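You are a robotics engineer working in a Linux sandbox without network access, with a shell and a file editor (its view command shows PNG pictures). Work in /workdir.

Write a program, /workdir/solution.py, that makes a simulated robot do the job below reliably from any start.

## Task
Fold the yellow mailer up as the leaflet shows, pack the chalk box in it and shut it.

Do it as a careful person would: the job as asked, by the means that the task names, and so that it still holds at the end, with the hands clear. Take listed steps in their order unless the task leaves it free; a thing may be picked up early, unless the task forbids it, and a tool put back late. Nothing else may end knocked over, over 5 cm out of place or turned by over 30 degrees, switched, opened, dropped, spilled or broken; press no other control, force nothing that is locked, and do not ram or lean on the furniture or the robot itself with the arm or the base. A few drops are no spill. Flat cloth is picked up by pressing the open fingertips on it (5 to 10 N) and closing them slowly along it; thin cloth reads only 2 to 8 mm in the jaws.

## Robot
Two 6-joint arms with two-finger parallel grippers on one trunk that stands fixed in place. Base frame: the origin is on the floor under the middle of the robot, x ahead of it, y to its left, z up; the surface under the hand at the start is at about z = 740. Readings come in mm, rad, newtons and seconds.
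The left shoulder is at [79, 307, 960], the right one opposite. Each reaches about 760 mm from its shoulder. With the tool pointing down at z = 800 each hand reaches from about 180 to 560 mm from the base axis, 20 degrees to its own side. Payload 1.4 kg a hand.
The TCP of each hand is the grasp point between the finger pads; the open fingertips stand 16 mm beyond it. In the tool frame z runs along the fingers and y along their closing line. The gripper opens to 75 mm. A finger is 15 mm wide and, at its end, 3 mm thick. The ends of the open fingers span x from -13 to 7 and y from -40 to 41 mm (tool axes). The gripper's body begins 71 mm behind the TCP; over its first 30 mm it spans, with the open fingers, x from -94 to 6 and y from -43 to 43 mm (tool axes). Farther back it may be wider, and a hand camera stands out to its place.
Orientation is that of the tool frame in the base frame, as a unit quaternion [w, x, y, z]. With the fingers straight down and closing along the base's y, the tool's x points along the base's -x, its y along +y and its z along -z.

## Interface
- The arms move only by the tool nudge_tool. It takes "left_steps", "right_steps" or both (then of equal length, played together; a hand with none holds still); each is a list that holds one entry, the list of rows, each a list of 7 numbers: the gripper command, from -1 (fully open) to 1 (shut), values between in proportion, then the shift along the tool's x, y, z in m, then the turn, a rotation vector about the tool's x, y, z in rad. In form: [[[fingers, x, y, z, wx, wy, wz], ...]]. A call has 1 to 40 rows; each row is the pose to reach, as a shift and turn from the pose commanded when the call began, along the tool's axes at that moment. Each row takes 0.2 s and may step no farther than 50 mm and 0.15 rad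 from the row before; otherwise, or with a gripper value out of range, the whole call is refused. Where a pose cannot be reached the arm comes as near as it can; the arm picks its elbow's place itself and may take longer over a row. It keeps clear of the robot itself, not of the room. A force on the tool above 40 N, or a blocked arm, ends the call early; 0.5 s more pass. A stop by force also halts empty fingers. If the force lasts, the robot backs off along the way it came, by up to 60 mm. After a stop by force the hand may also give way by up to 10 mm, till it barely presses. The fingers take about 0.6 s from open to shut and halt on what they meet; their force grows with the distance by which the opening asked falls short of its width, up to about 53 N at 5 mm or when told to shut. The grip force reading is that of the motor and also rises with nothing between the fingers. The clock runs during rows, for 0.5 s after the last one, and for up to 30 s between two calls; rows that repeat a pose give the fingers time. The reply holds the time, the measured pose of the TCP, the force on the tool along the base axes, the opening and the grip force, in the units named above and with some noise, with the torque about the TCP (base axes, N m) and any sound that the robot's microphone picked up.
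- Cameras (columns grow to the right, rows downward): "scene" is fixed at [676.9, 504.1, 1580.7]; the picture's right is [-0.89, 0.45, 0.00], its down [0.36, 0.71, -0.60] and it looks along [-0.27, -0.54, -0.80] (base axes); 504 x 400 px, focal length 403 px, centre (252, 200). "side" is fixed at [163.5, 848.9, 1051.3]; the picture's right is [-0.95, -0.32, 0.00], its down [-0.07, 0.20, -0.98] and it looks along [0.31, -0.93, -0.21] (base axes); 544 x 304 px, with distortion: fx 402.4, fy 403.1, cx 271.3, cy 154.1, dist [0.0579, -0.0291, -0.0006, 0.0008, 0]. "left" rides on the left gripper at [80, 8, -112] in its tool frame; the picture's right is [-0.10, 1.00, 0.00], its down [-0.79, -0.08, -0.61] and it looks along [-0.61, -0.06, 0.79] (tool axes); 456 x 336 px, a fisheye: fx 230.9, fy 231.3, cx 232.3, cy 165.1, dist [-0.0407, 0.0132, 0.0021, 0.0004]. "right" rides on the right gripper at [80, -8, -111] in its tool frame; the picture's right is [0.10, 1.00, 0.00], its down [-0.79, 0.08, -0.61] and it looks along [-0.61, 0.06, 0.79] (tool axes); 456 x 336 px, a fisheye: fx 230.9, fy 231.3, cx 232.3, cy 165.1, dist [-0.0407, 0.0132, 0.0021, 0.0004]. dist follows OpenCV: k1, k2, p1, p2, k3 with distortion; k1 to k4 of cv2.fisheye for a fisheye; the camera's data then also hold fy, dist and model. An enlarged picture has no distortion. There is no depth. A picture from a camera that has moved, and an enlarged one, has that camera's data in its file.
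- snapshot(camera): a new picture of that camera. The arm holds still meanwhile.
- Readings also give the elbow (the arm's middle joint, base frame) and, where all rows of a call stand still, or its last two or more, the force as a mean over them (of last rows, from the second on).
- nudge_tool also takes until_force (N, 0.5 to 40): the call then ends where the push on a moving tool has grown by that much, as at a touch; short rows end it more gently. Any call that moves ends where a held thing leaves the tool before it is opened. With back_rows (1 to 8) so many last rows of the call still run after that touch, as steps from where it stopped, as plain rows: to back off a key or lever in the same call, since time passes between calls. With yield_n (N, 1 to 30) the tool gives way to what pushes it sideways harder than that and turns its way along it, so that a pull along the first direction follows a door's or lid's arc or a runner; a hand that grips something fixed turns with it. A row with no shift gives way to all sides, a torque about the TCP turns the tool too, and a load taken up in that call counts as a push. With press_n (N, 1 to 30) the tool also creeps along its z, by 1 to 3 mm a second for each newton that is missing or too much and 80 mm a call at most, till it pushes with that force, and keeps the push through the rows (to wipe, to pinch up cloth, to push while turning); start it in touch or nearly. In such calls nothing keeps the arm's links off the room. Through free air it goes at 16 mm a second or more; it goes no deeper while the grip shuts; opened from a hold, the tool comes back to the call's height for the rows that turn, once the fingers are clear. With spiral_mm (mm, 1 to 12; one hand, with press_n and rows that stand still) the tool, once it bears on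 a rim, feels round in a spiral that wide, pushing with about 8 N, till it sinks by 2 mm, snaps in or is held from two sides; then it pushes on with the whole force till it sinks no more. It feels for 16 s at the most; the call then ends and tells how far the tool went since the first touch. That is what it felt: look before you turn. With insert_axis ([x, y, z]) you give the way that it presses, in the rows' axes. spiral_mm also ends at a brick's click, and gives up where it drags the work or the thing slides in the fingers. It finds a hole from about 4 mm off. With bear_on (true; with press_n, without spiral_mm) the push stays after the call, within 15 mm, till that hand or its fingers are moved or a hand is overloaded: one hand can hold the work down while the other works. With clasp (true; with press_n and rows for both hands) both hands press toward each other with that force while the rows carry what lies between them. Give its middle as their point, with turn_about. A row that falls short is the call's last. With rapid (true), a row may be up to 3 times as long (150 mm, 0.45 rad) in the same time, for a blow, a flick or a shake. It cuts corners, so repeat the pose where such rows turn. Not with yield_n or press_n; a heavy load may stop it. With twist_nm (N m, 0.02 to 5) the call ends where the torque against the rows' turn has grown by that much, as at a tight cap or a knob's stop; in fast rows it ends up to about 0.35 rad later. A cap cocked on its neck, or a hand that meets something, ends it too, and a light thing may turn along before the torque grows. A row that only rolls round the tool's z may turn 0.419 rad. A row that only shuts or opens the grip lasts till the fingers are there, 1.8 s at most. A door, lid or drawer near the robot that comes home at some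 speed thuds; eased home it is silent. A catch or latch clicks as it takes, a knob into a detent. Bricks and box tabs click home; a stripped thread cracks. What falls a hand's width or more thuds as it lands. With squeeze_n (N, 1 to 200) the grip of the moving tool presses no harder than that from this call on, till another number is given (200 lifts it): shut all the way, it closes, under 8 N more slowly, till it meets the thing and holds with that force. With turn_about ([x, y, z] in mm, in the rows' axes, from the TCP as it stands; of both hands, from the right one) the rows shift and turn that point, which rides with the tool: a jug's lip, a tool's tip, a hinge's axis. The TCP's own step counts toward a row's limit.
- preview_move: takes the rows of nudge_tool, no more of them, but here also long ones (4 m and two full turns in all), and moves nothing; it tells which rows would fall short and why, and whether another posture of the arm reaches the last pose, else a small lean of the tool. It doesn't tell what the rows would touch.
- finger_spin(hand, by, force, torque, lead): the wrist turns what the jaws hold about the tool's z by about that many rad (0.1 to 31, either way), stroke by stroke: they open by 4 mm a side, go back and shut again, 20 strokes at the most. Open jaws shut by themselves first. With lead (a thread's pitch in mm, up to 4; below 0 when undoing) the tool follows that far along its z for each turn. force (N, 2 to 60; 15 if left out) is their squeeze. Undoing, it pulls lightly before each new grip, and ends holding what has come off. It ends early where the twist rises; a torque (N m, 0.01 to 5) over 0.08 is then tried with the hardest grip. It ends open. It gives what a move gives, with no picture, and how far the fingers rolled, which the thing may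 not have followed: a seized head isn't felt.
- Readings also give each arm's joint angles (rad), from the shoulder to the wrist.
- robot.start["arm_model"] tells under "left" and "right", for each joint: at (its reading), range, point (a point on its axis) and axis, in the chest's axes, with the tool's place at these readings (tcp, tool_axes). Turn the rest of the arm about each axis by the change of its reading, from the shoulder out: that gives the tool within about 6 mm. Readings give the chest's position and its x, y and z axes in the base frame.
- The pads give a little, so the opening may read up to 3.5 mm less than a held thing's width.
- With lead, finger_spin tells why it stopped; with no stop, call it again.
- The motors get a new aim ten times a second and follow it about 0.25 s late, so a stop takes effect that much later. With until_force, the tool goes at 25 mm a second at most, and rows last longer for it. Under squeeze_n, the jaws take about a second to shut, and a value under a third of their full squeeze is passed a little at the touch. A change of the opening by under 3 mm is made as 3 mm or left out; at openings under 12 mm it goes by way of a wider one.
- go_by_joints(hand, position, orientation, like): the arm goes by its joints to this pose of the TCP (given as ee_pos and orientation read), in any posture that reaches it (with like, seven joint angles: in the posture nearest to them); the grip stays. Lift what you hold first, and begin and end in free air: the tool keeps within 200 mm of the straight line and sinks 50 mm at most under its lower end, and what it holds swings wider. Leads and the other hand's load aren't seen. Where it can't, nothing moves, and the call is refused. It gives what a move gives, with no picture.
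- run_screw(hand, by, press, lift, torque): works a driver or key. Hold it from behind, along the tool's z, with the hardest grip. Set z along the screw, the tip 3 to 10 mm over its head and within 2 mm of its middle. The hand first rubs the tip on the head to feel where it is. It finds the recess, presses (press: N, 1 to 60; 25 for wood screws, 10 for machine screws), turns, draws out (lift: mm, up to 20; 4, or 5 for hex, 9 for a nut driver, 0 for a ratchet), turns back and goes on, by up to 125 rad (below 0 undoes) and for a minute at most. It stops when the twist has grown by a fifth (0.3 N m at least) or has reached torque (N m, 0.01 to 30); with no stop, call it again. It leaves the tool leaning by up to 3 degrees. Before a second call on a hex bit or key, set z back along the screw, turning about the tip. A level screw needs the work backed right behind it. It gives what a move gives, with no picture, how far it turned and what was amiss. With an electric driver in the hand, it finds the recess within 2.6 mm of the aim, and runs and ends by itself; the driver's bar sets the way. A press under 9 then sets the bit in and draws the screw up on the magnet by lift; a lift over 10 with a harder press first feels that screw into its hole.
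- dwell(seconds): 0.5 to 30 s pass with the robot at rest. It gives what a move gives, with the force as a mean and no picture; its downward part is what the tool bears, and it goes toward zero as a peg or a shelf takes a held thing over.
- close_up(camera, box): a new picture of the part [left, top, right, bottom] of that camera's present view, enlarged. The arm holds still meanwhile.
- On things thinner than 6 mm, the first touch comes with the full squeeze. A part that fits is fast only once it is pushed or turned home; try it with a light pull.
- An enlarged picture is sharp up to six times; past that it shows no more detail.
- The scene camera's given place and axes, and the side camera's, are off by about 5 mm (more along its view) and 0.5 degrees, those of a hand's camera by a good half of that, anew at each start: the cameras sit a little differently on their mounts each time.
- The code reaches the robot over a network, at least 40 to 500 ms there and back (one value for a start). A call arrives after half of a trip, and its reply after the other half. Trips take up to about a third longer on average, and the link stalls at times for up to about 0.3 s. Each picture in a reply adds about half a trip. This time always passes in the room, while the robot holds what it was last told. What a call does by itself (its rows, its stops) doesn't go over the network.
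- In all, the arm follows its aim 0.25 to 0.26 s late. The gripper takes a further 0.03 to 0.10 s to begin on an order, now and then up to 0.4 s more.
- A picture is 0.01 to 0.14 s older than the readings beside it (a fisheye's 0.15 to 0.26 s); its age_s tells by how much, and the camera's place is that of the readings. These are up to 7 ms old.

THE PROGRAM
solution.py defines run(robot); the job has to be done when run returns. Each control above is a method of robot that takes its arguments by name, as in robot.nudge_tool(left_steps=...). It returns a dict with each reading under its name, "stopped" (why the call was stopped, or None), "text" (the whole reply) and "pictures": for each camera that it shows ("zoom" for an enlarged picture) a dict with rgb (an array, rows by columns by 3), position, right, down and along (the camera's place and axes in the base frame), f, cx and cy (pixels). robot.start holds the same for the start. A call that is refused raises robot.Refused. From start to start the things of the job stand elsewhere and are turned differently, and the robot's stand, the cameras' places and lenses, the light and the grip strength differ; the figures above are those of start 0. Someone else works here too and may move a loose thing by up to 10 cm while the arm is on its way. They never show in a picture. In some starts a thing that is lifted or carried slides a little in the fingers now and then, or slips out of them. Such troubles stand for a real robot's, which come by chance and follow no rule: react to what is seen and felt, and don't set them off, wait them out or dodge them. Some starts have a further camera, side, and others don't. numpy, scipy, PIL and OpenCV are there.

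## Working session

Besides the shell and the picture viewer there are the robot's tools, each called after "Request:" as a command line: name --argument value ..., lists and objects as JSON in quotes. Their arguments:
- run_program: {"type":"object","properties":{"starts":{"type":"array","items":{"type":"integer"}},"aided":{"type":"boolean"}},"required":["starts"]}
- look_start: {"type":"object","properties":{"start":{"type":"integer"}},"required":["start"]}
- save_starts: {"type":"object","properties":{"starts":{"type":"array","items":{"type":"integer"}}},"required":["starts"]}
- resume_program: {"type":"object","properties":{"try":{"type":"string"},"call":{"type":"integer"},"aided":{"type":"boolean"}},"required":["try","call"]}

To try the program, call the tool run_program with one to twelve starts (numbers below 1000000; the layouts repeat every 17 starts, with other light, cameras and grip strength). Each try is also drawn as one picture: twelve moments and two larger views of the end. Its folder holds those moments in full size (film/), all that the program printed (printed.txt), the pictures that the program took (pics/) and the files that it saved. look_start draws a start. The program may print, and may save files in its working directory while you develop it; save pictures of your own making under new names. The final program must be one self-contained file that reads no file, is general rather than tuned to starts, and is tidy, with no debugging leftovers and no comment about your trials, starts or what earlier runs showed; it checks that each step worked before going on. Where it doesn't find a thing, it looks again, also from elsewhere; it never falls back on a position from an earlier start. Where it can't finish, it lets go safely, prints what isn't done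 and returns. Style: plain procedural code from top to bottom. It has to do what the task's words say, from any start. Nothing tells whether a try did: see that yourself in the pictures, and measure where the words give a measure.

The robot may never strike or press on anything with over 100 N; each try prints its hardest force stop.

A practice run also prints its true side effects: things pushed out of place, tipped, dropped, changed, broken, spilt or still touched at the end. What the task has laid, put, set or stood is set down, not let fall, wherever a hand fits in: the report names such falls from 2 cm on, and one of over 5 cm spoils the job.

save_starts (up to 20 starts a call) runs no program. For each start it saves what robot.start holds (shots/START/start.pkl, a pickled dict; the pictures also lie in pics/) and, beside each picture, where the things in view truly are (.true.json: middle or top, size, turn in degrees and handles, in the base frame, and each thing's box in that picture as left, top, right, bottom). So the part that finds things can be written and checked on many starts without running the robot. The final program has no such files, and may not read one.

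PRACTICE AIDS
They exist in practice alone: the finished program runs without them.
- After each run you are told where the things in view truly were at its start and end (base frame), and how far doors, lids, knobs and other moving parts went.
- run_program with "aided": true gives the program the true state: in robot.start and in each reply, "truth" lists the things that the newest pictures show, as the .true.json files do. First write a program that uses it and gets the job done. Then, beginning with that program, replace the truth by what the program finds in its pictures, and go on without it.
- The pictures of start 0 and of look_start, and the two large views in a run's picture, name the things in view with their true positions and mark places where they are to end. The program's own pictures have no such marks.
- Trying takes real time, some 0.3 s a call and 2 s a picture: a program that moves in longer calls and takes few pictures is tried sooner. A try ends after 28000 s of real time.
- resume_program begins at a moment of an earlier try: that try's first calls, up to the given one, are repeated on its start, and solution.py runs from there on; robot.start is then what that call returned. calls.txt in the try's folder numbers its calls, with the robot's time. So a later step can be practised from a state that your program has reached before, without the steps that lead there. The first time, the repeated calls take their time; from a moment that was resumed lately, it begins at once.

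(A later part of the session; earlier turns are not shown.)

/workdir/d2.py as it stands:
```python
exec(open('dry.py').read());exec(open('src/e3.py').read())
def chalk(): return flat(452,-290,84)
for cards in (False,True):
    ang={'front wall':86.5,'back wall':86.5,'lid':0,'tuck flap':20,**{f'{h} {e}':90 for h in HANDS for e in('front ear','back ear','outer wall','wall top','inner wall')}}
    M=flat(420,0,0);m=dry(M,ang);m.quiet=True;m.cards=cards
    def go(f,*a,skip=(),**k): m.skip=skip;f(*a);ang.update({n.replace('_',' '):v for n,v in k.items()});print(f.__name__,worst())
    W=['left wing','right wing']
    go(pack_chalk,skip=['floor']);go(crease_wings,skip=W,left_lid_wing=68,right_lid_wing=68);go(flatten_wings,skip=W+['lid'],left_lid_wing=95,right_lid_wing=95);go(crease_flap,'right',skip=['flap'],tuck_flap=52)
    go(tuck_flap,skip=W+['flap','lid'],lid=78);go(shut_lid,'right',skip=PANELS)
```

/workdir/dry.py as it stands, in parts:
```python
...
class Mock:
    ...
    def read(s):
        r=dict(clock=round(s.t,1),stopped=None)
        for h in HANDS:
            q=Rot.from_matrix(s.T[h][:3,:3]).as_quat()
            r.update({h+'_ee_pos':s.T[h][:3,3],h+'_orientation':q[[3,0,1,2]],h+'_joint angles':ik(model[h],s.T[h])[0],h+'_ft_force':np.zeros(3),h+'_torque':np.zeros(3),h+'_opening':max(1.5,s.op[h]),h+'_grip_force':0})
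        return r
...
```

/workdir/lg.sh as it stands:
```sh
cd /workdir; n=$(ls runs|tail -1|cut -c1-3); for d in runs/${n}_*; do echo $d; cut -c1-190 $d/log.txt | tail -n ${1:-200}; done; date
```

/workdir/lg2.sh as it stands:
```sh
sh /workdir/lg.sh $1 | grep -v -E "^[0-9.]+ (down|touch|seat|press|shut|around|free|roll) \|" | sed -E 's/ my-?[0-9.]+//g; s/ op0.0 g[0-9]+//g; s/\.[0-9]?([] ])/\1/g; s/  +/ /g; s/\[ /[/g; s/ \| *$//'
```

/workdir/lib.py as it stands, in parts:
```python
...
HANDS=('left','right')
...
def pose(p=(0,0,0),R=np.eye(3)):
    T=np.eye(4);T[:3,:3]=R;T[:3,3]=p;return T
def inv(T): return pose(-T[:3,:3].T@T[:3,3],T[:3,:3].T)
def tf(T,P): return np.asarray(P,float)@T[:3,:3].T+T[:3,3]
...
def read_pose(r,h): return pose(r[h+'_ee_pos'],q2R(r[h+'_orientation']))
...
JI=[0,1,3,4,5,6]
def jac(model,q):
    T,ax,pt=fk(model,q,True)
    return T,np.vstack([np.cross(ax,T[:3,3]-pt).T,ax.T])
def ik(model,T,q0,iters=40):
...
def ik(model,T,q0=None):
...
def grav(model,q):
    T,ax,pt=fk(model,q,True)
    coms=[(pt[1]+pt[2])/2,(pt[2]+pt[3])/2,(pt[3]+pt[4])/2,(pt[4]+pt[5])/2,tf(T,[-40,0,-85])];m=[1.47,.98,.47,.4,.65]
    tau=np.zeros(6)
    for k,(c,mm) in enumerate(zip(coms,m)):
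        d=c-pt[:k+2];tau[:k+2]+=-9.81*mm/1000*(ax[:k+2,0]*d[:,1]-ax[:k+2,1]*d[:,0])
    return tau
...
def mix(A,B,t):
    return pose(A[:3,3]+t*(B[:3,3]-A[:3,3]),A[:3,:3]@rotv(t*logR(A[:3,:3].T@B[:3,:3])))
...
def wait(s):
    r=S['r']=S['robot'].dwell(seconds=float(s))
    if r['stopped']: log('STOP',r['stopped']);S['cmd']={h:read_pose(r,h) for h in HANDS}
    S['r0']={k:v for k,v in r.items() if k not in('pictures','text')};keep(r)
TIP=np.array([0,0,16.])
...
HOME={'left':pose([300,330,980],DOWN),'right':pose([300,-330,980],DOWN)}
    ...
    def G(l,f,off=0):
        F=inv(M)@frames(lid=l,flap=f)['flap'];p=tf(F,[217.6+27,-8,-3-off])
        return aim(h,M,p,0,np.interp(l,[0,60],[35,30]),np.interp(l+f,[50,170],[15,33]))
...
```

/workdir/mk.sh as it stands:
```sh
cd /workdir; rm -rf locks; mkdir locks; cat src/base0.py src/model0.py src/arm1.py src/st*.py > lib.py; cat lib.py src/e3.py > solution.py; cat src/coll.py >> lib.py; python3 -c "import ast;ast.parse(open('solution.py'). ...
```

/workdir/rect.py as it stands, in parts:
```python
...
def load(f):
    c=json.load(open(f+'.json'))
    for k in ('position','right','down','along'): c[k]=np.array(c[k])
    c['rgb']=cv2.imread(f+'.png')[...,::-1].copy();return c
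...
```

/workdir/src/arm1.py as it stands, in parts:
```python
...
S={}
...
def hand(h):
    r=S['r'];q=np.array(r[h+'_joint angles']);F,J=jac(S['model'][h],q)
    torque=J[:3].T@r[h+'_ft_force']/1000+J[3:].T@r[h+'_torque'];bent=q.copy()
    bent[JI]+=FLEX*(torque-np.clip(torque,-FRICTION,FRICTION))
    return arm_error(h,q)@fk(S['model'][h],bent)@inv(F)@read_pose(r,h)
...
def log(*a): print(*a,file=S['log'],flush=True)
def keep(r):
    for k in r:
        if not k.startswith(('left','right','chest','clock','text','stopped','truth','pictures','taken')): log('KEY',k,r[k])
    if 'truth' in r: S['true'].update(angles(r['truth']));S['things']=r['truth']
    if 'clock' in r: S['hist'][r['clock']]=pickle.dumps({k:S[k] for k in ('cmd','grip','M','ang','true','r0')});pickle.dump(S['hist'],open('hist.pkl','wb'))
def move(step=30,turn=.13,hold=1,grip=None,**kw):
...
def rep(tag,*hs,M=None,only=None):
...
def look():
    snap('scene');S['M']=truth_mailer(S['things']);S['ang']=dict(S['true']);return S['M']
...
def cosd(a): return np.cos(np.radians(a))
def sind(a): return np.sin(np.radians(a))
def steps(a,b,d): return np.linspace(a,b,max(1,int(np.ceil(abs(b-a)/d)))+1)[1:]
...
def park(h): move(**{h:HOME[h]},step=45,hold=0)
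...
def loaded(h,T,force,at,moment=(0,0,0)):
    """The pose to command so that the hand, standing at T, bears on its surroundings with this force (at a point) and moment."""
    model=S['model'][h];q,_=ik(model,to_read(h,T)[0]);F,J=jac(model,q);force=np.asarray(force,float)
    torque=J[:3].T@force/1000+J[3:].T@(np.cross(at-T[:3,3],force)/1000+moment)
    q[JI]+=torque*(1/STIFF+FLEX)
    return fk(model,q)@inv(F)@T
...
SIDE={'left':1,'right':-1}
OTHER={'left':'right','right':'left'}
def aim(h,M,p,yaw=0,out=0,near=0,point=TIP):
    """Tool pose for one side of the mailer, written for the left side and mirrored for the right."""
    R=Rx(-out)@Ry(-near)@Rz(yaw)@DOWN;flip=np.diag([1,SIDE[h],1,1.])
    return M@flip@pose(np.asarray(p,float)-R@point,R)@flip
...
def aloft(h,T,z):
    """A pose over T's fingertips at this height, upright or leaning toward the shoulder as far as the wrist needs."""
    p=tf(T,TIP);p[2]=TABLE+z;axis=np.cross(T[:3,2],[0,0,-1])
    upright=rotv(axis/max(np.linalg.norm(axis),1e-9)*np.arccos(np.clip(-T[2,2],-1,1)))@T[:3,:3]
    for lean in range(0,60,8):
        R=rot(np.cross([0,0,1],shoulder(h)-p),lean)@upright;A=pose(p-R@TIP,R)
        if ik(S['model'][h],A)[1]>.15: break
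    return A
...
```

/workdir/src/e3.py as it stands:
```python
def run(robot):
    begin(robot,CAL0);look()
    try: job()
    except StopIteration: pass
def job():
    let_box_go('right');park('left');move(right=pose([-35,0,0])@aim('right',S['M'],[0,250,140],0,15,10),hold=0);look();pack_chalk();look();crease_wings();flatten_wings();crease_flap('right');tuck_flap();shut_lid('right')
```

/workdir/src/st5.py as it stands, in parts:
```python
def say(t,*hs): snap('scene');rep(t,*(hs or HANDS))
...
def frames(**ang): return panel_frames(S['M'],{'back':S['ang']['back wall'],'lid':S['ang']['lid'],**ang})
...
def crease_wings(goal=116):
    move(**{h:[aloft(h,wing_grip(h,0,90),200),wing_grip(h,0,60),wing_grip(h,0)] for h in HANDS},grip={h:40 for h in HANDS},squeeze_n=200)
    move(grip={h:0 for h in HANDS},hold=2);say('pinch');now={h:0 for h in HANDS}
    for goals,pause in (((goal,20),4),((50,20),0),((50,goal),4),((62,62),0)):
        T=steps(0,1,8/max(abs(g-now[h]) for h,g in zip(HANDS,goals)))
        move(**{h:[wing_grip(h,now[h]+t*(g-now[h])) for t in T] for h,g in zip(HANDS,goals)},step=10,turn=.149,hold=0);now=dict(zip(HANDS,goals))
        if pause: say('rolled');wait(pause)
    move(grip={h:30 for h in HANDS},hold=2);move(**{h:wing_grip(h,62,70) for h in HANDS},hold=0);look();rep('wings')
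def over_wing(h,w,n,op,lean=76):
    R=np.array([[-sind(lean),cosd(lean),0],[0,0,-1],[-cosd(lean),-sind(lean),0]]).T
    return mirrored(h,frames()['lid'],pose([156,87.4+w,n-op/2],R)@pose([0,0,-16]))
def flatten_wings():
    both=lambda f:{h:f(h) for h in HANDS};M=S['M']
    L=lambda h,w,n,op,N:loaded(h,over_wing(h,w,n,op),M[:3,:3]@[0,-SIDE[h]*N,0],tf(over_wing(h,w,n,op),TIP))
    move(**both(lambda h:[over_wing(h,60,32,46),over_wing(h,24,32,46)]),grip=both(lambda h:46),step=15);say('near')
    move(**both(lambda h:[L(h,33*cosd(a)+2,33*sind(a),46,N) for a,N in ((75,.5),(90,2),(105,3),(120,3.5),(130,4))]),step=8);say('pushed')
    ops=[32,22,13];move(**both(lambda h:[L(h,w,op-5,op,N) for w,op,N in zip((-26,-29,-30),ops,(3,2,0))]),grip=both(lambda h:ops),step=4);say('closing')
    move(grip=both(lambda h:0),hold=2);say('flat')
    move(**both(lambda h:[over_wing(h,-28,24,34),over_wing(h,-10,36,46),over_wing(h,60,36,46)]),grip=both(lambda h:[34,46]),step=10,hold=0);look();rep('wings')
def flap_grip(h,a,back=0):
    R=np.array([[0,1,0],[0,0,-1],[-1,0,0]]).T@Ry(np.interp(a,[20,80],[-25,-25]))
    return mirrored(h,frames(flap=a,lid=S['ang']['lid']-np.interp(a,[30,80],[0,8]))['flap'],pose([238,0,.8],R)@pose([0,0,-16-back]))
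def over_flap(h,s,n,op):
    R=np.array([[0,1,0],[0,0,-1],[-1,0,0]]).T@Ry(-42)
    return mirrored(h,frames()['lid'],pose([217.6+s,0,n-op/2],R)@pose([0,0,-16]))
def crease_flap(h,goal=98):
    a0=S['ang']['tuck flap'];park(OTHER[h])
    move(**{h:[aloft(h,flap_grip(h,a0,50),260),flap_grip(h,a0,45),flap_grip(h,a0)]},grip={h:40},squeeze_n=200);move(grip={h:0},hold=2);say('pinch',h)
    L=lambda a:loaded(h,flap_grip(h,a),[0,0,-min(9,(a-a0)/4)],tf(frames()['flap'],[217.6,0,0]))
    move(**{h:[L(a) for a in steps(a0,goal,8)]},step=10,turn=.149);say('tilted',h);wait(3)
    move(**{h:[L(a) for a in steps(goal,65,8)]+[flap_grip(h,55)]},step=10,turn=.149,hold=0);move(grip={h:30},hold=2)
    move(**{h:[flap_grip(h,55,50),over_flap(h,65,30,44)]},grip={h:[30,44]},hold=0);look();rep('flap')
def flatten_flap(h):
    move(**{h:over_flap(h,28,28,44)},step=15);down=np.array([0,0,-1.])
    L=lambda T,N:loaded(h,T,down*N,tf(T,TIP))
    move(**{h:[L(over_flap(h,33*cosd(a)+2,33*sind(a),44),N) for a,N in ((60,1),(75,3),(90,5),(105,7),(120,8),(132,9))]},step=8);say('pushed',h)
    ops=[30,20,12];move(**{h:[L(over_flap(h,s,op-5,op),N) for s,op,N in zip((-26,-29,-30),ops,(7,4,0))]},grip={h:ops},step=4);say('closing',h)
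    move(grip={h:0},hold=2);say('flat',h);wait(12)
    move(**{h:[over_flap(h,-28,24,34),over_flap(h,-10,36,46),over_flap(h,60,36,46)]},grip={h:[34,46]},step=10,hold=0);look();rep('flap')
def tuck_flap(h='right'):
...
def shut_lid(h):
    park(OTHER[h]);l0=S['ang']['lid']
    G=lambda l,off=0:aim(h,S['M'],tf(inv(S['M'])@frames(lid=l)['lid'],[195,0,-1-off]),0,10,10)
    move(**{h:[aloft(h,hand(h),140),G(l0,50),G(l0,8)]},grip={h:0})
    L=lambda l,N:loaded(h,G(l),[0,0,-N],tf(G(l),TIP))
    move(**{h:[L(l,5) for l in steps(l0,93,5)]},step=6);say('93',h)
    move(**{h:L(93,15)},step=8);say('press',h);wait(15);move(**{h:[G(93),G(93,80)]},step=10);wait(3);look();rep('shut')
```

```bash
cd /workdir
cat > kq2.py <<'E'
exec(open('lib.py').read())
np.set_printoptions(precision=2)
for f in ('runs/005_start0/cal.pkl','runs/005_start9/cal.pkl'):
  D=pickle.load(open(f,'rb'))
  for h in HANDS:
    model=D['st']['arm_model'][h];dd=[d for d in D['data'] if d['h']==h]
    Q=np.array([d['r'][h+'_joint angles'] for d in dd]);G=np.array([grav(model,q) for q in Q])
    QC=np.array([ik(model,d['cmd'])[0] for d in dd]);QM=np.array([ik(model,read_pose(d['r'],h))[0] for d in dd])
    E=np.degrees(QM-QC)[:,JI];prev=[HOME[h]]+[d['cmd'] for d in dd[:-1]]
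    SG=np.array([np.sign(ik(model,d['cmd'])[0]-ik(model,mix(p,d['cmd'],.85))[0])[JI] for p,d in zip(prev,dd)])
    print(f[5:15],h,'raw tip rms',np.sqrt(np.mean([(tf(read_pose(d['r'],h),TIP)-tf(d['cmd'],TIP))**2 for d in dd],0)))
    R=np.zeros_like(E)
    for j in range(6):
        A=np.c_[G[:,j],SG[:,j]];x=np.linalg.lstsq(A,E[:,j],rcond=None)[0];R[:,j]=E[:,j]-A@x
        print('   j',j,'grav,fric',x,'G',G[:,j].mean().round(2),G[:,j].std().round(2),'rms',E[:,j].std().round(2),'->',R[:,j].std().round(2))
    print('  resid tip',np.sqrt(np.mean([(jac(model,q)[1][:3]@np.radians(r))**2 for q,r in zip(Q,R)],0)))
E
python3 kq2.py
```

```text
005_start0 left raw tip rms [0.78 0.67 1.66]
   j 0 grav,fric [ 0.   -0.08] G 0.0 0.0 rms 0.1 -> 0.06
   j 1 grav,fric [ 0.01 -0.28] G 9.52 1.59 rms 0.31 -> 0.15
   j 2 grav,fric [-0.01 -0.12] G 5.22 0.3 rms 0.32 -> 0.3
   j 3 grav,fric [ 0.03 -0.1 ] G 0.52 0.23 rms 0.32 -> 0.3
   j 4 grav,fric [ 0.03 -0.14] G 0.04 0.13 rms 0.13 -> 0.07
   j 5 grav,fric [ 6.57 -0.18] G -0.0 0.01 rms 0.21 -> 0.13
  resid tip [0.57 0.41 0.56]
005_start0 right raw tip rms [1.05 0.88 1.85]
   j 0 grav,fric [ 0.   -0.08] G 0.0 0.0 rms 0.11 -> 0.08
   j 1 grav,fric [ 0.01 -0.28] G 9.47 1.28 rms 0.29 -> 0.15
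   j 2 grav,fric [-0.01 -0.09] G 5.0 0.39 rms 0.21 -> 0.19
   j 3 grav,fric [ 0.15 -0.07] G 0.47 0.39 rms 0.21 -> 0.14
   j 4 grav,fric [ 0.01 -0.15] G -0.03 0.16 rms 0.16 -> 0.09
   j 5 grav,fric [ 0.75 -0.14] G -0.0 0.01 rms 0.19 -> 0.14
  resid tip [0.57 0.56 0.65]
005_start9 left raw tip rms [0.68 0.8  1.24]
   j 0 grav,fric [ 0.   -0.11] G 0.0 0.0 rms 0.16 -> 0.11
   j 1 grav,fric [ 0.   -0.27] G 8.49 1.87 rms 0.32 -> 0.19
   j 2 grav,fric [-0.   -0.17] G 5.06 0.34 rms 0.3 -> 0.25
   j 3 grav,fric [ 0.06 -0.13] G 0.35 0.25 rms 0.34 -> 0.3
   j 4 grav,fric [-0.32 -0.23] G 0.03 0.15 rms 0.27 -> 0.15
   j 5 grav,fric [-1.56 -0.23] G 0.0 0.01 rms 0.28 -> 0.15
  resid tip [0.84 0.54 0.83]
005_start9 right raw tip rms [1.   0.94 2.34]
   j 0 grav,fric [ 0.  -0.1] G 0.0 0.0 rms 0.12 -> 0.08
   j 1 grav,fric [ 0.01 -0.34] G 10.79 1.48 rms 0.43 -> 0.29
   j 2 grav,fric [-0.01 -0.34] G 5.21 0.27 rms 0.5 -> 0.37
   j 3 grav,fric [ 0.1  -0.08] G 0.56 0.26 rms 0.29 -> 0.27
   j 4 grav,fric [ 0.09 -0.12] G -0.01 0.19 rms 0.16 -> 0.1
   j 5 grav,fric [ 6.86 -0.1 ] G -0.0 0.01 rms 0.15 -> 0.09
  resid tip [0.84 0.7  1.7 ]
```

```bash
cd /workdir && cat > h1.py <<'E'
exec(open('lib.py').read())
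import sys
H=pickle.load(open(sys.argv[1]+'/hist.pkl','rb'));st=pickle.load(open('shots/0/start.pkl','rb'));t0,t1=float(sys.argv[2]),float(sys.argv[3])
for t in sorted(H):
    if not t0<=t<=t1: continue
    d=pickle.loads(H[t]);r=d['r0'];o=[]
    if r is None or abs(r['clock']-t)>.01: continue
    for h in HANDS:
        m=st['arm_model'][h];R=read_pose(r,h);o+=[R[:3,3]-d['cmd'][h][:3,3],np.degrees(ik(m,R)[0]-ik(m,d['cmd'][h])[0])[JI]]
    print(t,*o)
E
python3 h1.py runs/049_start0 592 660
```

```text
594.6 [-0.2  0.6 -2.9] [-0.2  0.3  0.3 -0.5 -0.3 -0.3] [ -5.3  -4.5 -11.1] [ 0.1  1.7 -0.5  1.9  0.4 -0.3]
596.4 [-0.7  1.   0. ] [-0.2  0.4 -0.3  0.5  0.  -0. ] [ -5.3  -4.5 -11.2] [ 0.1  1.7 -0.5  1.9  0.4 -0.3]
598.5 [-0.5  1.   0. ] [-0.3  0.3 -0.3  0.4 -0.1 -0.1] [-5.2 -2.8 -2.9] [ 0.6  0.5 -0.3  1.5  2.3  0.3]
602.5 [-0.4  1.   0.1] [-0.3  0.3 -0.3  0.4 -0.1 -0.1] [-6.6 -4.6 -1. ] [ 0.3  0.3 -0.3  1.8  2.2  0.1]
603.5 [-0.4  1.1  0.1] [-0.3  0.3 -0.3  0.4 -0.1 -0.1] [-7.2 -7.1 -1.8] [-0.1  0.3 -0.1  1.7  2.  -0.2]
605.2 [-0.4  1.   0.1] [-0.3  0.3 -0.3  0.4 -0.1 -0.1] [-7.2 -6.8 -0.3] [-0.1  0.1 -0.2  1.9  2.  -0.2]
607.9 [-0.3  1.   0.2] [-0.3  0.4 -0.4  0.4 -0.1 -0.1] [-8.5 -7.  -2.4] [-0.1  0.3  0.1  1.7  2.  -0.6]
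612.0 [-0.3  1.   0.2] [-0.3  0.4 -0.4  0.4 -0.1 -0.1] [-10.1  -5.9 -14.8] [ 0.4  2.  -0.4  2.1  0.2  0.1]
613.5 [-0.2  1.   0.2] [-0.3  0.4 -0.4  0.4 -0.1 -0.1] [ -8.5  -3.5 -13.6] [ 0.4  1.9 -0.5  1.8  0.2  0.3]
616.3 [-0.2  1.   0.2] [-0.3  0.3 -0.3  0.3 -0.1 -0.1] [-3.  -0.1 -5.6] [ 0.3  0.6  0.2 -0.2  0.2  0. ]
618.1 [-0.3  1.   0.1] [-0.3  0.3 -0.2  0.3 -0.1 -0.1] [-0.3  0.9 -4.8] [ 0.2  0.6  0.1 -0.6  0.3 -0. ]
619.8 [-0.3  1.   0.2] [-0.3  0.3 -0.3  0.3 -0.1 -0.1] [ -3.4  -2.  -14.1] [ 0.1  2.7 -1.5  2.   0.1 -0. ]
625.9 [ 0.8  0.4 -2.4] [-0.1  0.8 -0.7  0.7 -0.2 -0.5] [ -5.1  -4.7 -13.7] [ 0.   1.3 -0.5  2.2  2.5 -0.4]
627.3 [-1.3  0.4 -2.4] [-0.1  0.7 -0.6  1.1 -0.2  0. ] [ -4.2  -4.7 -13.1] [-0.   1.3 -0.5  1.9  2.2 -0.8]
631.5 [-1.6 -0.1 -1.4] [ 0.  -0.1  0.3 -0.1 -0.6 -0.7] [ -7.4  -3.5 -12.2] [ 0.   0.8 -0.6  4.7  0.8 -2.7]
636.3 [-1.6 -0.1 -1.2] [ 0.  -0.2  0.3 -0.  -0.6 -0.7] [ -7.5  -3.4 -12.2] [ 0.   0.8 -0.6  4.7  0.8 -2.7]
638.9 [-1.6  1.3 -1.2] [-0.2 -0.1  0.2  0.3 -0.   0.5] [ -7.   -3.3 -12. ] [ 0.   0.7 -0.5  4.3  0.9 -2.7]
642.1 [-0.8  0.8 -0.4] [-0.2 -0.   0.2 -0.1 -0.2  0.2] [ -5.1   3.1 -11.4] [ 0.2  0.9 -0.1  1.2 -2.1  1. ]
646.9 [-0.8  0.8 -0.5] [-0.1 -0.1  0.2 -0.1 -0.   0.2] [ -5.3   3.6 -11.2] [ 0.2  0.9 -0.1  1.2 -2.1  1. ]
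649.1 [-0.1 -0.4 -1.7] [-0.2  0.4 -0.1 -0.2 -0.7  0.3] [ -5.6  -2.  -10.1] [ 0.2  0.3 -0.2  2.7  0.4 -0.1]
650.5 [-0.6  0.  -1.8] [-0.2  0.2 -0.1  0.3 -0.7  0.2] [ -5.6  -2.8 -10.7] [ 0.3  0.3 -0.2  2.8  0.5 -1.1]
651.8 [ 1.8 -0.7  1.3] [-0.2  0.2 -0.4  0.  -0.4 -0. ] [-2.2 -1.5 -6.8] [ 0.3  0.4 -1.2  3.5  0.6 -1. ]
655.2 [ 0.3  0.  -2.5] [ 0.   0.3  0.  -0.6  0.1  0.8] [ -6.8  -5.2 -13. ] [-0.2  1.3 -0.8  4.   2.3 -2.2]
658.3 [0.8 0.4 0.5] [-0.1  0.2 -0.2 -0.2 -0.3  0.6] [ -6.3  -5.4 -11.3] [-0.3  0.8 -0.6  5.4  1.5 -3.3]
```

```bash
cd /workdir && ls runs/049_start0/pics | grep png | tail -16 | tr '\n' ' '; ls runs/049_start0/film; python3 - <<'E'
import cv2,glob,numpy as np
f=sorted(glob.glob('/workdir/runs/049_start0/pics/*scene.png'))[-14:-6]
ims=[cv2.resize(cv2.imread(x)[80:260,140:340],None,fx=1.6,fy=1.6,interpolation=cv2.INTER_CUBIC) for x in f]
cv2.imwrite('/workdir/m.png',np.vstack([np.hstack(ims[:4]),np.hstack(ims[4:])]));print(f[0])
E
```

```text
453_scene.png 455_scene.png 459_scene.png 461_scene.png 466_scene.png 469_scene.png 471_scene.png 474_scene.png 476_scene.png 478_scene.png 480_scene.png 482_scene.png 484_scene.png 488_scene.png 490_scene.png 494_scene.png 00_590s.png
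01_616s.png
02_627s.png
03_652s.png
04_658s.png
05_666s.png
06_680s.png
07_703s.png
08_712s.png
09_719s.png
10_735s.png
11_761s.png
/workdir/runs/049_start0/pics/459_scene.png
```

View /workdir/m.png

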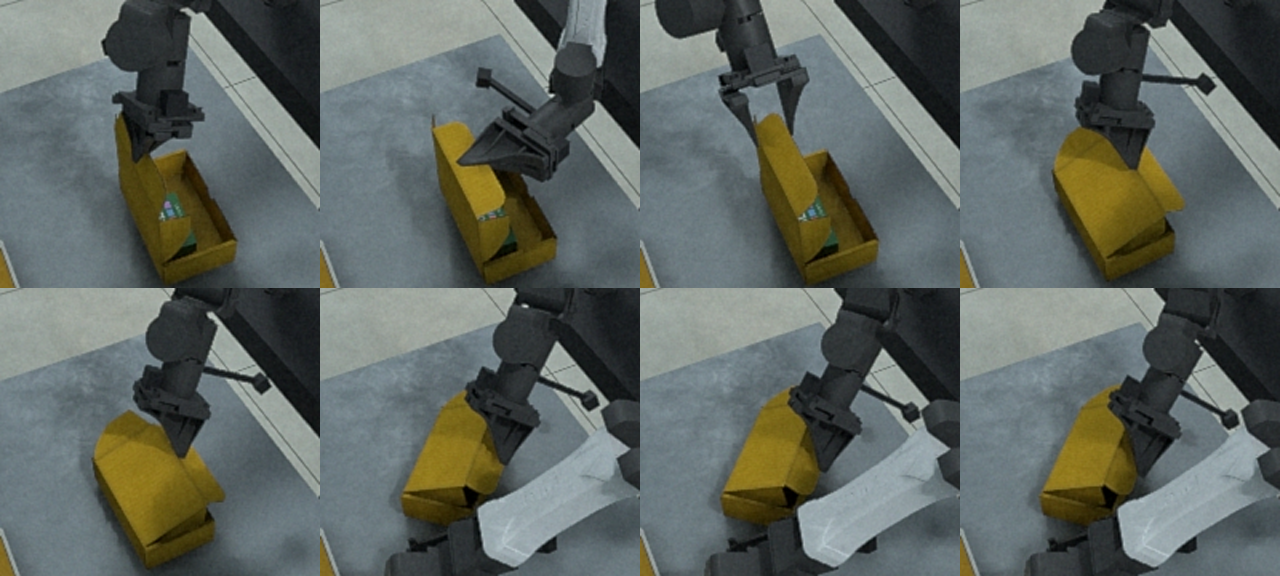

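```bash
cd /workdir
cat >> src/arm1.py <<'E'
def resync(h):
    r=S['r'];T=S['cmd'][h];q=Rot.from_matrix(T[:3,:3]).as_quat()[[3,0,1,2]]
    r=S['r']=S['robot'].go_by_joints(hand=h,position=T[:3,3].tolist(),orientation=q.tolist(),like=list(r[h+'_joint angles']))
    log('sync',h,r['clock'],read_pose(r,h)[:3,3]-T[:3,3],r['text'][:0]);S['r0']={k:v for k,v in r.items() if k not in('pictures','text')};keep(r)
E
python3 - <<'E'
s=open('/workdir/src/st5.py').read()
a=s.index("def flatten_wings");b=s.index("def flap_grip")
s=s[:a]+'''def flatten_wings():
    both=lambda f:{h:f(h) for h in HANDS};M=S['M']
    L=lambda h,w,n,op,N:loaded(h,over_wing(h,w,n,op),M[:3,:3]@[0,-SIDE[h]*N,0],tf(over_wing(h,w,n,op),TIP))
    move(**both(lambda h:[aloft(h,over_wing(h,90,28,44),160),over_wing(h,70,28,44)]),grip=both(lambda h:44),hold=0)
    move(**both(lambda h:over_wing(h,24,27,44)),step=15);say('near')
    move(**both(lambda h:[L(h,29*cosd(a)+2,29*sind(a),44,N) for a,N in ((75,.5),(90,2),(105,3),(120,3.5),(130,4))]),step=8);say('pushed')
    ops=[32,22,13];move(**both(lambda h:[L(h,w,op-5,op,N) for w,op,N in zip((-26,-29,-30),ops,(3,2,0))]),grip=both(lambda h:ops),step=4);say('closing')
    move(grip=both(lambda h:0),hold=2);say('flat')
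    move(**both(lambda h:[over_wing(h,-28,24,34),over_wing(h,-10,36,46),over_wing(h,60,36,46)]),grip=both(lambda h:[34,46]),step=10,hold=0);look();rep('wings')
'''+s[b:]
s=s.replace("pose([156,87.4+w","pose([162,87.4+w")
s=s.replace("""    move(**{h:over_flap(h,28,28,44)},step=15)""","""    park(OTHER[h]);move(**{h:[aloft(h,over_flap(h,65,30,44),230),over_flap(h,65,30,44)]},grip={h:44},hold=0)
    move(**{h:over_flap(h,28,28,44)},step=15)""")
s=s.replace("""    move(**{h:[L(l,5) for l in steps(l0,93,5)]},step=6);say('93',h)
""","""    for l1,l2 in ((l0,50),(50,66),(66,76),(76,86),(86,93)):
        move(**{h:[L(l,3) for l in steps(l1,l2,5)]},step=6);say(f'lid {l2}',h)
""")
a=s.index("    G=lambda l,off=0:aim(h,S['M'],tf(inv");b=s.index("    L=lambda l,N:loaded(h,G(l)")
s=s[:a]+'''    G=lambda l,off=0:aim(h,S['M'],tf(inv(S['M'])@frames(lid=l)['lid'],[212,0,-1-off]),0,np.interp(l,[0,60],[35,15]),np.interp(l,[0,60],[0,10]))
    top=tf(inv(S['M'])@frames()['lid'],[217.6,0,0]);K=lambda d:aim(h,S['M'],top+d,0,40,0)
    move(**{h:[aloft(h,hand(h),220),K([25,0,30]),K([20,0,-12])]},grip={h:0})
'''+s[b:]
open('/workdir/src/st5.py','w').write(s)
s=open('/workdir/src/e3.py').read()
s=s.replace("park('left');","park('left');resync('left');resync('right');").replace("crease_wings();flatten_wings();crease_flap('right');tuck_flap();shut_lid('right')","crease_wings();crease_flap('right');flatten_wings();flatten_flap('right');shut_lid('right')")
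open('/workdir/src/e3.py','w').write(s)
s=open('/workdir/d2.py').read()
a=s.index("    go(pack_chalk")
s=s[:a]+'''    go(pack_chalk,skip=['floor']);go(crease_wings,skip=W,left_lid_wing=62,right_lid_wing=62);go(crease_flap,'right',skip=['flap'],tuck_flap=52);go(flatten_wings,skip=W+['lid'],left_lid_wing=95,right_lid_wing=95)
    go(flatten_flap,'right',skip=['flap','lid'],tuck_flap=104);go(shut_lid,'right',skip=['lid','flap'])
'''
open('/workdir/d2.py','w').write(s)
E
sh mk.sh && python3 d2.py; tail -12 src/st5.py
```

```text
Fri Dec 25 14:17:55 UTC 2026
pack_chalk 
crease_wings arms=51@crease_wings:485
crease_flap 
flatten_wings 
flatten_flap 
shut_lid rspare=-215@shut_lid:544
pack_chalk r:front=6@pack_chalk:474 r:back=21@pack_chalk:474 r:lid=17@pack_chalk:474 r:flap=1@pack_chalk:474 r:table=5@pack_chalk:474
crease_wings l:lid=16@crease_wings:485 l:flap=19@crease_wings:485 r:lid=16@crease_wings:485 r:flap=14@crease_wings:481
crease_flap r:front=2@crease_flap:510 r:back=23@crease_flap:510 r:lid=11@crease_flap:511 r:right top=24@crease_flap:510 r:right inner=24@crease_flap:510
flatten_wings l:flap=1@flatten_wings:497 r:flap=1@flatten_wings:497
flatten_flap r:right wing=7@flatten_flap:514
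shut_lid rspare=-215@shut_lid:544 r:floor=17@shut_lid:548 r:front=-0@shut_lid:548 r:right wing=0@shut_lid:548 r:table=7@shut_lid:548
        move(**{h:[L(l,106) for l in steps(l1,l2,4)]},step=6);say(f'lid {l2}')
    move(**{h:[G(80,85),G(80,85,35)]},step=8);say('free')
    move(**{o:[fence(74,22),side@fence(74,50),aloft(o,side@fence(60,60),130)]},hold=0);look();rep('tucked')
def shut_lid(h):
    park(OTHER[h]);l0=S['ang']['lid']
    G=lambda l,off=0:aim(h,S['M'],tf(inv(S['M'])@frames(lid=l)['lid'],[212,0,-1-off]),0,np.interp(l,[0,60],[35,15]),np.interp(l,[0,60],[0,10]))
    top=tf(inv(S['M'])@frames()['lid'],[217.6,0,0]);K=lambda d:aim(h,S['M'],top+d,0,40,0)
    move(**{h:[aloft(h,hand(h),220),K([25,0,30]),K([20,0,-12])]},grip={h:0})
    L=lambda l,N:loaded(h,G(l),[0,0,-N],tf(G(l),TIP))
    for l1,l2 in ((l0,50),(50,66),(66,76),(76,86),(86,93)):
        move(**{h:[L(l,3) for l in steps(l1,l2,5)]},step=6);say(f'lid {l2}',h)
    move(**{h:L(93,15)},step=8);say('press',h);wait(15);move(**{h:[G(93),G(93,80)]},step=10);wait(3);look();rep('shut')
```

```bash
cd /workdir && python3 - <<'E'
s=open('/workdir/src/st5.py').read()
a=s.index("def shut_lid")
s=s[:a]+'''def shut_lid(h):
    park(OTHER[h]);l0=S['ang']['lid']
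    G=lambda l,off=0:aim(h,S['M'],tf(inv(S['M'])@frames(lid=l)['lid'],[np.interp(l,[0,45],[208,185]),0,-1-off]),0,np.interp(l,[0,70],[50,15]),0,np.array([5.5,0,16]))
    move(**{h:[aloft(h,hand(h),200),pose(S['M'][:3,:3]@[0,120*SIDE[h],30])@G(l0,20),G(l0,16)]},grip={h:0})
    L=lambda l,N:loaded(h,G(l),[0,0,-N],tf(G(l),TIP))
    for l1,l2 in ((l0,25),(25,50),(50,66),(66,76),(76,86),(86,93)):
        move(**{h:[L(l,min(3,l/15)) for l in steps(l1,l2,5)]},step=6);say(f'lid {l2}',h)
    move(**{h:L(93,15)},step=8);say('press',h);wait(15);move(**{h:[G(93),G(93,80)]},step=10);wait(3);look();rep('shut')
'''
open('/workdir/src/st5.py','w').write(s)
E
sh mk.sh && python3 d2.py | grep shut
```

```text
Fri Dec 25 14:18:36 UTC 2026
shut_lid rspare=-204@shut_lid:543
shut_lid rspare=-204@shut_lid:543 r:floor=0@shut_lid:547 r:front=19@shut_lid:547 r:back=6@shut_lid:547 r:right front ear=22@shut_lid:547 r:right back ear=17@shut_lid:547 r:right outer=18@shut_lid:547 r:right top=15@shut_lid:547 r:right inner=15@shut_lid:547 r:right wing=-1@shut_lid:547 r:table=2@shut_lid:547
```

Request:
resume_program --try "runs/047_start0" --call 360 --aided true

```text
start 0: the program ran to its end; ended at 733 s after 67 calls; force stops 0; side effects: present lid is still touched; present flap is still touched; picture: runs/050_start0/film.png
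truly, at the start (base frame, mm): yellow mailer middle [360.0, -37.0, 741.0], turned -73.0 degrees; chalk box middle [449.0, -312.0, 752.0], turned -96.0 degrees; yellow mailer inside top [363.0, -36.0, 742.0], turned -73.0 degrees; yellow mailer right front ear middle [318.0, -173.0, 741.0], turned to -0.0 degrees (shut 90.0, open 0.0); bed knob middle [284.0, 565.0, 753.0], turned 90.0 degrees; yellow mailer right inner wall middle [413.0, -207.0, 741.0], turned to 0.0 degrees (shut 90.0, open 0.0); yellow mailer right wall top middle [404.0, -180.0, 741.0], turned to 0.0 degrees (shut 90.0, open 0.0); yellow mailer right outer wall middle [396.0, -153.0, 741.0], turned to 0.0 degrees (shut 90.0, open 0.0); bed knob middle [324.0, 615.0, 753.0], turned 90.0 degrees; yellow mailer front wall middle [282.0, -61.0, 741.0], turned to 0.0 degrees (shut 90.0, open 0.0); tennis ball middle [537.0, 387.0, 773.0], turned 82.0 degrees; yellow mailer right back ear middle [471.0, -125.0, 741.0], turned to 0.0 degrees (shut 90.0, open 0.0); crown board middle [474.0, 575.0, 744.0], turned -89.0 degrees; shelf divider middle [314.0, 690.0, 767.0], turned -85.0 degrees; yellow mailer back wall middle [438.0, -12.0, 741.0], turned to -0.0 degrees (shut 90.0, open 0.0); yellow mailer left inner wall middle [307.0, 133.0, 741.0], turned to 0.0 degrees (shut 90.0, open 0.0)
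truly, at the end (base frame, mm): yellow mailer middle [463.0, 1.0, 807.0], turned -90.0 degrees; chalk box middle [486.0, -2.0, 821.0], turned -90.0 degrees; yellow mailer inside top [467.0, 1.0, 808.0], turned -90.0 degrees; yellow mailer tuck flap middle [494.0, 7.0, 966.0], turned to 105.5 degrees (shut 90.0, open 0.0); yellow mailer lid middle [516.0, 5.0, 917.0], turned to -4.2 degrees (shut 90.0, open 0.0); yellow mailer right lid wing middle [496.0, -80.0, 923.0], turned to 96.1 degrees (shut 90.0, open 0.0); yellow mailer left lid wing middle [497.0, 91.0, 916.0], turned to 95.8 degrees (shut 90.0, open 0.0); yellow mailer back wall middle [517.0, 2.0, 837.0], turned to 89.9 degrees (shut 90.0, open 0.0); yellow mailer right wall top middle [459.0, -91.0, 863.0], turned to 82.9 degrees (shut 90.0, open 0.0); yellow mailer right back ear middle [492.0, -92.0, 837.0], turned to 89.5 degrees (shut 90.0, open 0.0); yellow mailer right inner wall middle [461.0, -89.0, 837.0], turned to 96.2 degrees (shut 90.0, open 0.0); yellow mailer right outer wall middle [461.0, -94.0, 837.0], turned to 89.5 degrees (shut 90.0, open 0.0); yellow mailer left wall top middle [460.0, 97.0, 855.0], turned to 88.4 degrees (shut 90.0, open 0.0); yellow mailer front wall middle [404.0, 2.0, 829.0], turned to 87.3 degrees (shut 90.0, open 0.0); yellow mailer left outer wall middle [462.0, 98.0, 829.0], turned to 89.5 degrees (shut 90.0, open 0.0); yellow mailer left front ear middle [429.0, 96.0, 827.0], turned to 89.5 degrees (shut 90.0, open 0.0)
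truly, parts that move: yellow mailer right front ear turns from 90 (shut) to 0 (open) degrees: -0 at the start, -0 to -0 on the way, -0 at the end; yellow mailer right inner wall turns from 90 (shut) to 0 (open) degrees: 0 at the start, 0 to 96.2 on the way, 96.2 at the end; yellow mailer right wall top turns from 90 (shut) to 0 (open) degrees: 0 at the start, 0 to 83.7 on the way, 82.9 at the end; yellow mailer right outer wall turns from 90 (shut) to 0 (open) degrees: 0 at the start, 0 to 89.5 on the way, 89.5 at the end; yellow mailer front wall turns from 90 (shut) to 0 (open) degrees: 0 at the start, 0 to 87.3 on the way, 87.3 at the end; yellow mailer right back ear turns from 90 (shut) to 0 (open) degrees: 0 at the start, 0 to 89.5 on the way, 89.5 at the end; yellow mailer back wall turns from 90 (shut) to 0 (open) degrees: -0 at the start, -0 to 90.1 on the way, 89.9 at the end; yellow mailer left inner wall turns from 90 (shut) to 0 (open) degrees: 0 at the start, 0 to 91.6 on the way, 91.1 at the end
```

```bash
cd /workdir && sh lg2.sh
```

```text
runs/050_start0
resumed /workdir/runs/047_start0/hist.pkl
sync left 597 [-0 0 -0] 
sync right 598 [0 -0 -0] 
609 grip | R[26 -293 6] p-1 F[-4 1 1] op51 g16
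617 set | R[6 2 19 ] p-9 F[-2 -1 0] op51 g16
628 pinch | L[64 110 112] p5 F[2 1 0] op1 g53 | R[64 -111 111] p5 F[2 -2 0] op1 g54 | l=-2 flap=23
632 rolled | L[42 78 114] p-61 F[-2 5 0] op1 g53 | R[53 -108 112] p-34 F[2 0 0] op1 g53 | llw=116 rlw=18 | M[-1 2] -1 t0
643 rolled | L[45 103 114] p-57 F[1 -1 0] op1 g53 | R[41 -78 114] p-61 F[-3 -7 1] op1 g53 | llw=50 l=-3 rlw=116
653 wings | llw=62 l=-1 rlw=62
661 pinch | R[62 -0 183] p-18 F[0 0 0] op1 g53 | | M[3 0] -0 t0
666 tilted | R[61 1 160] p-86 F[1 -1 8] op1 g53 | flap=97 | M[2 0] -1 t6
678 flap | flap=52
685 near | L[60 112 103] p3 F[2 1 -1] op44 g0 | R[60 -112 104] p5 F[1 0 -1] op44 g0
688 pushed | L[59 62 110] p10 F[2 2 0] op44 g0 | R[59 -62 112] p11 F[-1 -1 0] op44 g0 | llw=128 rlw=129 | M[4 -1] 0 t0
692 closing | L[62 57 107] p4 F[-4 0 1] op12 g1 | R[64 -57 108] p3 F[4 -2 -1] op11 g0 | bw=88 llw=161 l=-2 rlw=164 | M[5 -1] -0 t0
694 flat | L[62 57 107] p5 F[-2 -1 0] op4 g53 | R[62 -56 108] p6 F[0 0 0] op5 g54 | llw=172 rlw=172 | M[2 -1] 0 t0
697 wings | llw=96 l=0 rlw=96
710 pushed | R[36 -17 101] p7 F[-3 1 2] op43 g0 | bw=90 l=2 flap=130 | M[2 -2] 0 t0
714 closing | R[58 -3 126 ] p3 F[-2 -1 -1] op10 g2 | l=-6 flap=169 | M[4 32] 0 t10
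716 flat | R[60 -3 125] p2 F[2 1 0] op7 g33 | flap=172 | M[4 34] 0 t11
731 flap | l=-4 flap=106 | M[0 0] -0 t4
UNREACH right -2.08
FAILED reach
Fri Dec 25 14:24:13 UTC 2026
```

```bash
cd /workdir && cat > crop.py <<'E'
import cv2,glob,numpy as np,sys
run=sorted(glob.glob('/workdir/runs/*'))[-1] if sys.argv[1]=='-' else sys.argv[1]
a,b=int(sys.argv[2]),int(sys.argv[3]);cam=sys.argv[4] if len(sys.argv)>4 else 'scene'
f=sorted(glob.glob(run+f'/pics/*{cam}.png'))[a:b or None]
ims=[cv2.resize(cv2.imread(x)[80:260,140:340],None,fx=1.6,fy=1.6,interpolation=cv2.INTER_CUBIC) if cam=='scene' else cv2.resize(cv2.imread(x),None,fx=.7,fy=.7,interpolation=cv2.INTER_AREA) for x in f]
while len(ims)%4: ims.append(ims[0]*0)
cv2.imwrite('/workdir/m.png',np.vstack([np.hstack(ims[i:i+4]) for i in range(0,len(ims),4)]));print(f[0])
E
python3 crop.py - -8 0; grep -n "" runs/050_start0/calls.txt | tail -32 | cut -c1-110
```

```text
/workdir/runs/050_start0/pics/463_scene.png
396:396 661.5 s snapshot
397:397 666.7 s nudge_tool
398:398 666.8 s snapshot
399:399 670.5 s dwell
400:400 674.5 s nudge_tool
401:401 675.9 s nudge_tool
402:402 678.6 s nudge_tool
403:403 678.7 s snapshot
404:404 684.1 s nudge_tool
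405:405 685.8 s nudge_tool
406:406 685.9 s snapshot
407:407 688.9 s nudge_tool
408:408 689.0 s snapshot
409:409 692.5 s nudge_tool
410:410 692.6 s snapshot
411:411 694.6 s nudge_tool
412:412 694.7 s snapshot
413:413 697.7 s nudge_tool
414:414 697.8 s snapshot
415:415 701.5 s nudge_tool
416:416 705.0 s nudge_tool
417:417 706.4 s nudge_tool
418:418 710.4 s nudge_tool
419:419 710.5 s snapshot
420:420 714.5 s nudge_tool
421:421 714.6 s snapshot
422:422 716.1 s nudge_tool
423:423 716.2 s snapshot
424:424 728.9 s dwell
425:425 731.6 s nudge_tool
426:426 731.7 s snapshot
427:427 732.6 s nudge_tool
```

View /workdir/m.png

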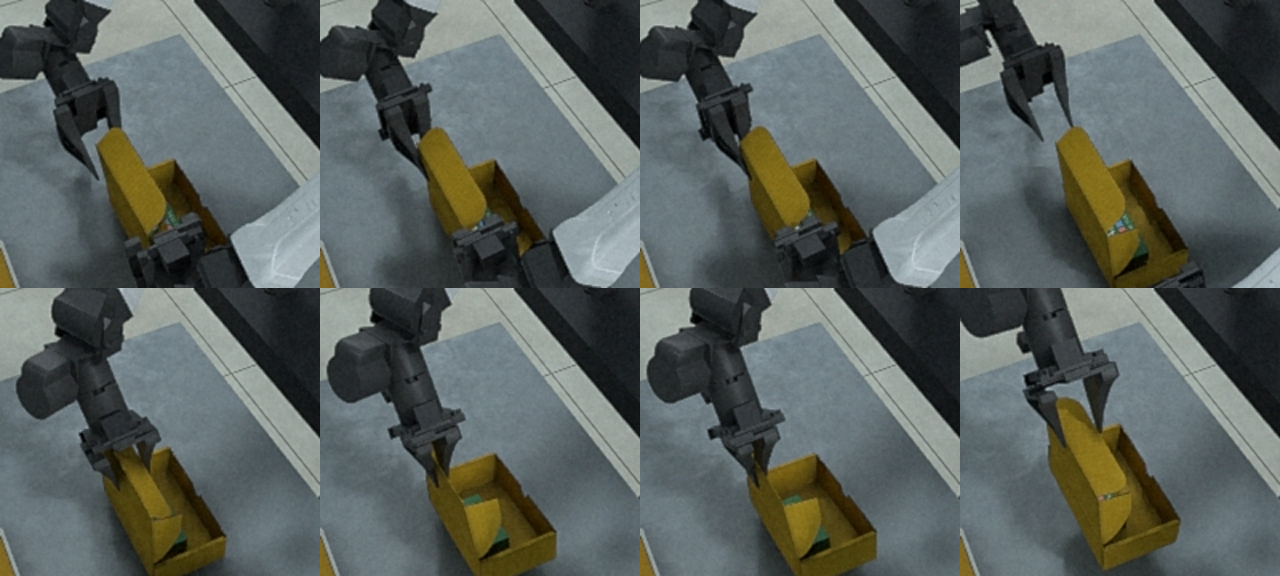

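```bash
cd /workdir
python3 - <<'E'
s=open('/workdir/src/st5.py').read()
s=s.replace("((60,1),(75,3),(90,5),(105,7),(120,8),(132,9))","((60,1),(75,2),(90,3),(105,4),(120,4.5),(132,5))").replace("ops,(7,4,0))","ops,(4,2,0))")
s=s.replace("[over_flap(h,-28,24,34),over_flap(h,-10,36,46),over_flap(h,60,36,46)]},grip={h:[34,46]}","[over_flap(h,-28,26,34),over_flap(h,-15,54,66),over_flap(h,45,54,66)]},grip={h:[34,66]}")
s=s.replace("[aloft(h,hand(h),200),pose(S['M'][:3,:3]@[0,120*SIDE[h],30])@G(l0,20),G(l0,16)]","[pose(S['M'][:3,:3]@[0,110*SIDE[h],50])@G(l0,5),pose(S['M'][:3,:3]@[0,110*SIDE[h],15])@G(l0,20),G(l0,16)]")
s=s.replace("np.interp(l,[0,70],[50,15]),0,","np.interp(l,[0,70],[50,20]),0,")
open('/workdir/src/st5.py','w').write(s)
s=open('/workdir/src/e3.py').read()
a=s.index("def job")
s=s[:a]+"def job():\n    flatten_flap('right');shut_lid('right')\n"
open('/workdir/src/e3.py','w').write(s)
E
sh mk.sh && python3 d2.py | grep -E "shut|n_flap"
```

```text
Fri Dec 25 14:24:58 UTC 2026
flatten_flap 
shut_lid 
flatten_flap r:right wing=7@flatten_flap:514
shut_lid r:floor=0@shut_lid:547 r:front=16@shut_lid:547 r:back=2@shut_lid:547 r:right front ear=15@shut_lid:547 r:right back ear=9@shut_lid:547 r:right outer=8@shut_lid:547 r:right top=8@shut_lid:547 r:right inner=8@shut_lid:547 r:right wing=-1@shut_lid:547 r:table=-1@shut_lid:547
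```

Request:
resume_program --try "runs/050_start0" --call 414 --aided true

```text
start 0: the program crashed; ended at 698 s after 0 calls; force stops 0; side effects: none; picture: runs/051_start0/film.png
truly, at the start (base frame, mm): yellow mailer middle [360.0, -37.0, 741.0], turned -73.0 degrees; chalk box middle [449.0, -312.0, 752.0], turned -96.0 degrees; yellow mailer inside top [363.0, -36.0, 742.0], turned -73.0 degrees; yellow mailer right front ear middle [318.0, -173.0, 741.0], turned to -0.0 degrees (shut 90.0, open 0.0); bed knob middle [284.0, 565.0, 753.0], turned 90.0 degrees; yellow mailer right inner wall middle [413.0, -207.0, 741.0], turned to 0.0 degrees (shut 90.0, open 0.0); yellow mailer right wall top middle [404.0, -180.0, 741.0], turned to 0.0 degrees (shut 90.0, open 0.0); yellow mailer right outer wall middle [396.0, -153.0, 741.0], turned to 0.0 degrees (shut 90.0, open 0.0); bed knob middle [324.0, 615.0, 753.0], turned 90.0 degrees; yellow mailer front wall middle [282.0, -61.0, 741.0], turned to 0.0 degrees (shut 90.0, open 0.0); tennis ball middle [537.0, 387.0, 773.0], turned 82.0 degrees; yellow mailer right back ear middle [471.0, -125.0, 741.0], turned to 0.0 degrees (shut 90.0, open 0.0); crown board middle [474.0, 575.0, 744.0], turned -89.0 degrees; shelf divider middle [314.0, 690.0, 767.0], turned -85.0 degrees; yellow mailer back wall middle [438.0, -12.0, 741.0], turned to -0.0 degrees (shut 90.0, open 0.0); yellow mailer left inner wall middle [307.0, 133.0, 741.0], turned to 0.0 degrees (shut 90.0, open 0.0)
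truly, at the end (base frame, mm): yellow mailer middle [443.0, 2.0, 741.0], turned -91.0 degrees; chalk box middle [453.0, 8.0, 754.0], turned -91.0 degrees; yellow mailer right lid wing middle [483.0, -84.0, 851.0], turned to 96.5 degrees (shut 90.0, open 0.0); yellow mailer left lid wing middle [485.0, 87.0, 851.0], turned to 96.1 degrees (shut 90.0, open 0.0); yellow mailer right wall top middle [442.0, -92.0, 793.0], turned to 83.1 degrees (shut 90.0, open 0.0); yellow mailer left wall top middle [444.0, 95.0, 793.0], turned to 88.5 degrees (shut 90.0, open 0.0); yellow mailer right back ear middle [474.0, -92.0, 766.0], turned to 89.5 degrees (shut 90.0, open 0.0); yellow mailer right outer wall middle [442.0, -94.0, 767.0], turned to 89.5 degrees (shut 90.0, open 0.0); yellow mailer left outer wall middle [444.0, 98.0, 767.0], turned to 89.5 degrees (shut 90.0, open 0.0); yellow mailer right inner wall middle [442.0, -89.0, 768.0], turned to 96.1 degrees (shut 90.0, open 0.0); yellow mailer left inner wall middle [444.0, 93.0, 768.0], turned to 91.3 degrees (shut 90.0, open 0.0); yellow mailer left front ear middle [411.0, 96.0, 767.0], turned to 89.5 degrees (shut 90.0, open 0.0); yellow mailer lid middle [503.0, 1.0, 848.0], turned to 0.1 degrees (shut 90.0, open 0.0); yellow mailer tuck flap middle [487.0, 1.0, 917.0], turned to 52.0 degrees (shut 90.0, open 0.0); yellow mailer back wall middle [500.0, 1.0, 767.0], turned to 87.8 degrees (shut 90.0, open 0.0); yellow mailer front wall middle [386.0, 2.0, 767.0], turned to 87.1 degrees (shut 90.0, open 0.0)
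truly, parts that move: yellow mailer right front ear turns from 90 (shut) to 0 (open) degrees: -0 at the start, -0 to -0 on the way, -0 at the end; yellow mailer right inner wall turns from 90 (shut) to 0 (open) degrees: 0 at the start, 0 to 96.1 on the way, 96.1 at the end; yellow mailer right wall top turns from 90 (shut) to 0 (open) degrees: 0 at the start, 0 to 83.7 on the way, 83.1 at the end; yellow mailer right outer wall turns from 90 (shut) to 0 (open) degrees: 0 at the start, 0 to 89.5 on the way, 89.5 at the end; yellow mailer front wall turns from 90 (shut) to 0 (open) degrees: 0 at the start, 0 to 87.1 on the way, 87.1 at the end; yellow mailer right back ear turns from 90 (shut) to 0 (open) degrees: 0 at the start, 0 to 89.5 on the way, 89.5 at the end; yellow mailer back wall turns from 90 (shut) to 0 (open) degrees: -0 at the start, -0 to 87.8 on the way, 87.8 at the end; yellow mailer left inner wall turns from 90 (shut) to 0 (open) degrees: 0 at the start, 0 to 91.6 on the way, 91.3 at the end
Traceback (most recent call last):
  File "solution.py", line 549, in run
    begin(robot,CAL0);look()
    ~~~~~^^^^^^^^^^^^
  File "solution.py", line 257, in begin
    else: raise RuntimeError('no history')
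          ^^^^^^^^^^^^^^^^^^^^^^^^^^^^^^^^
RuntimeError: no history
```

```bash
cd /workdir && sh lg2.sh
```

```text
runs/051_start0
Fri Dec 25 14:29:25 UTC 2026
```

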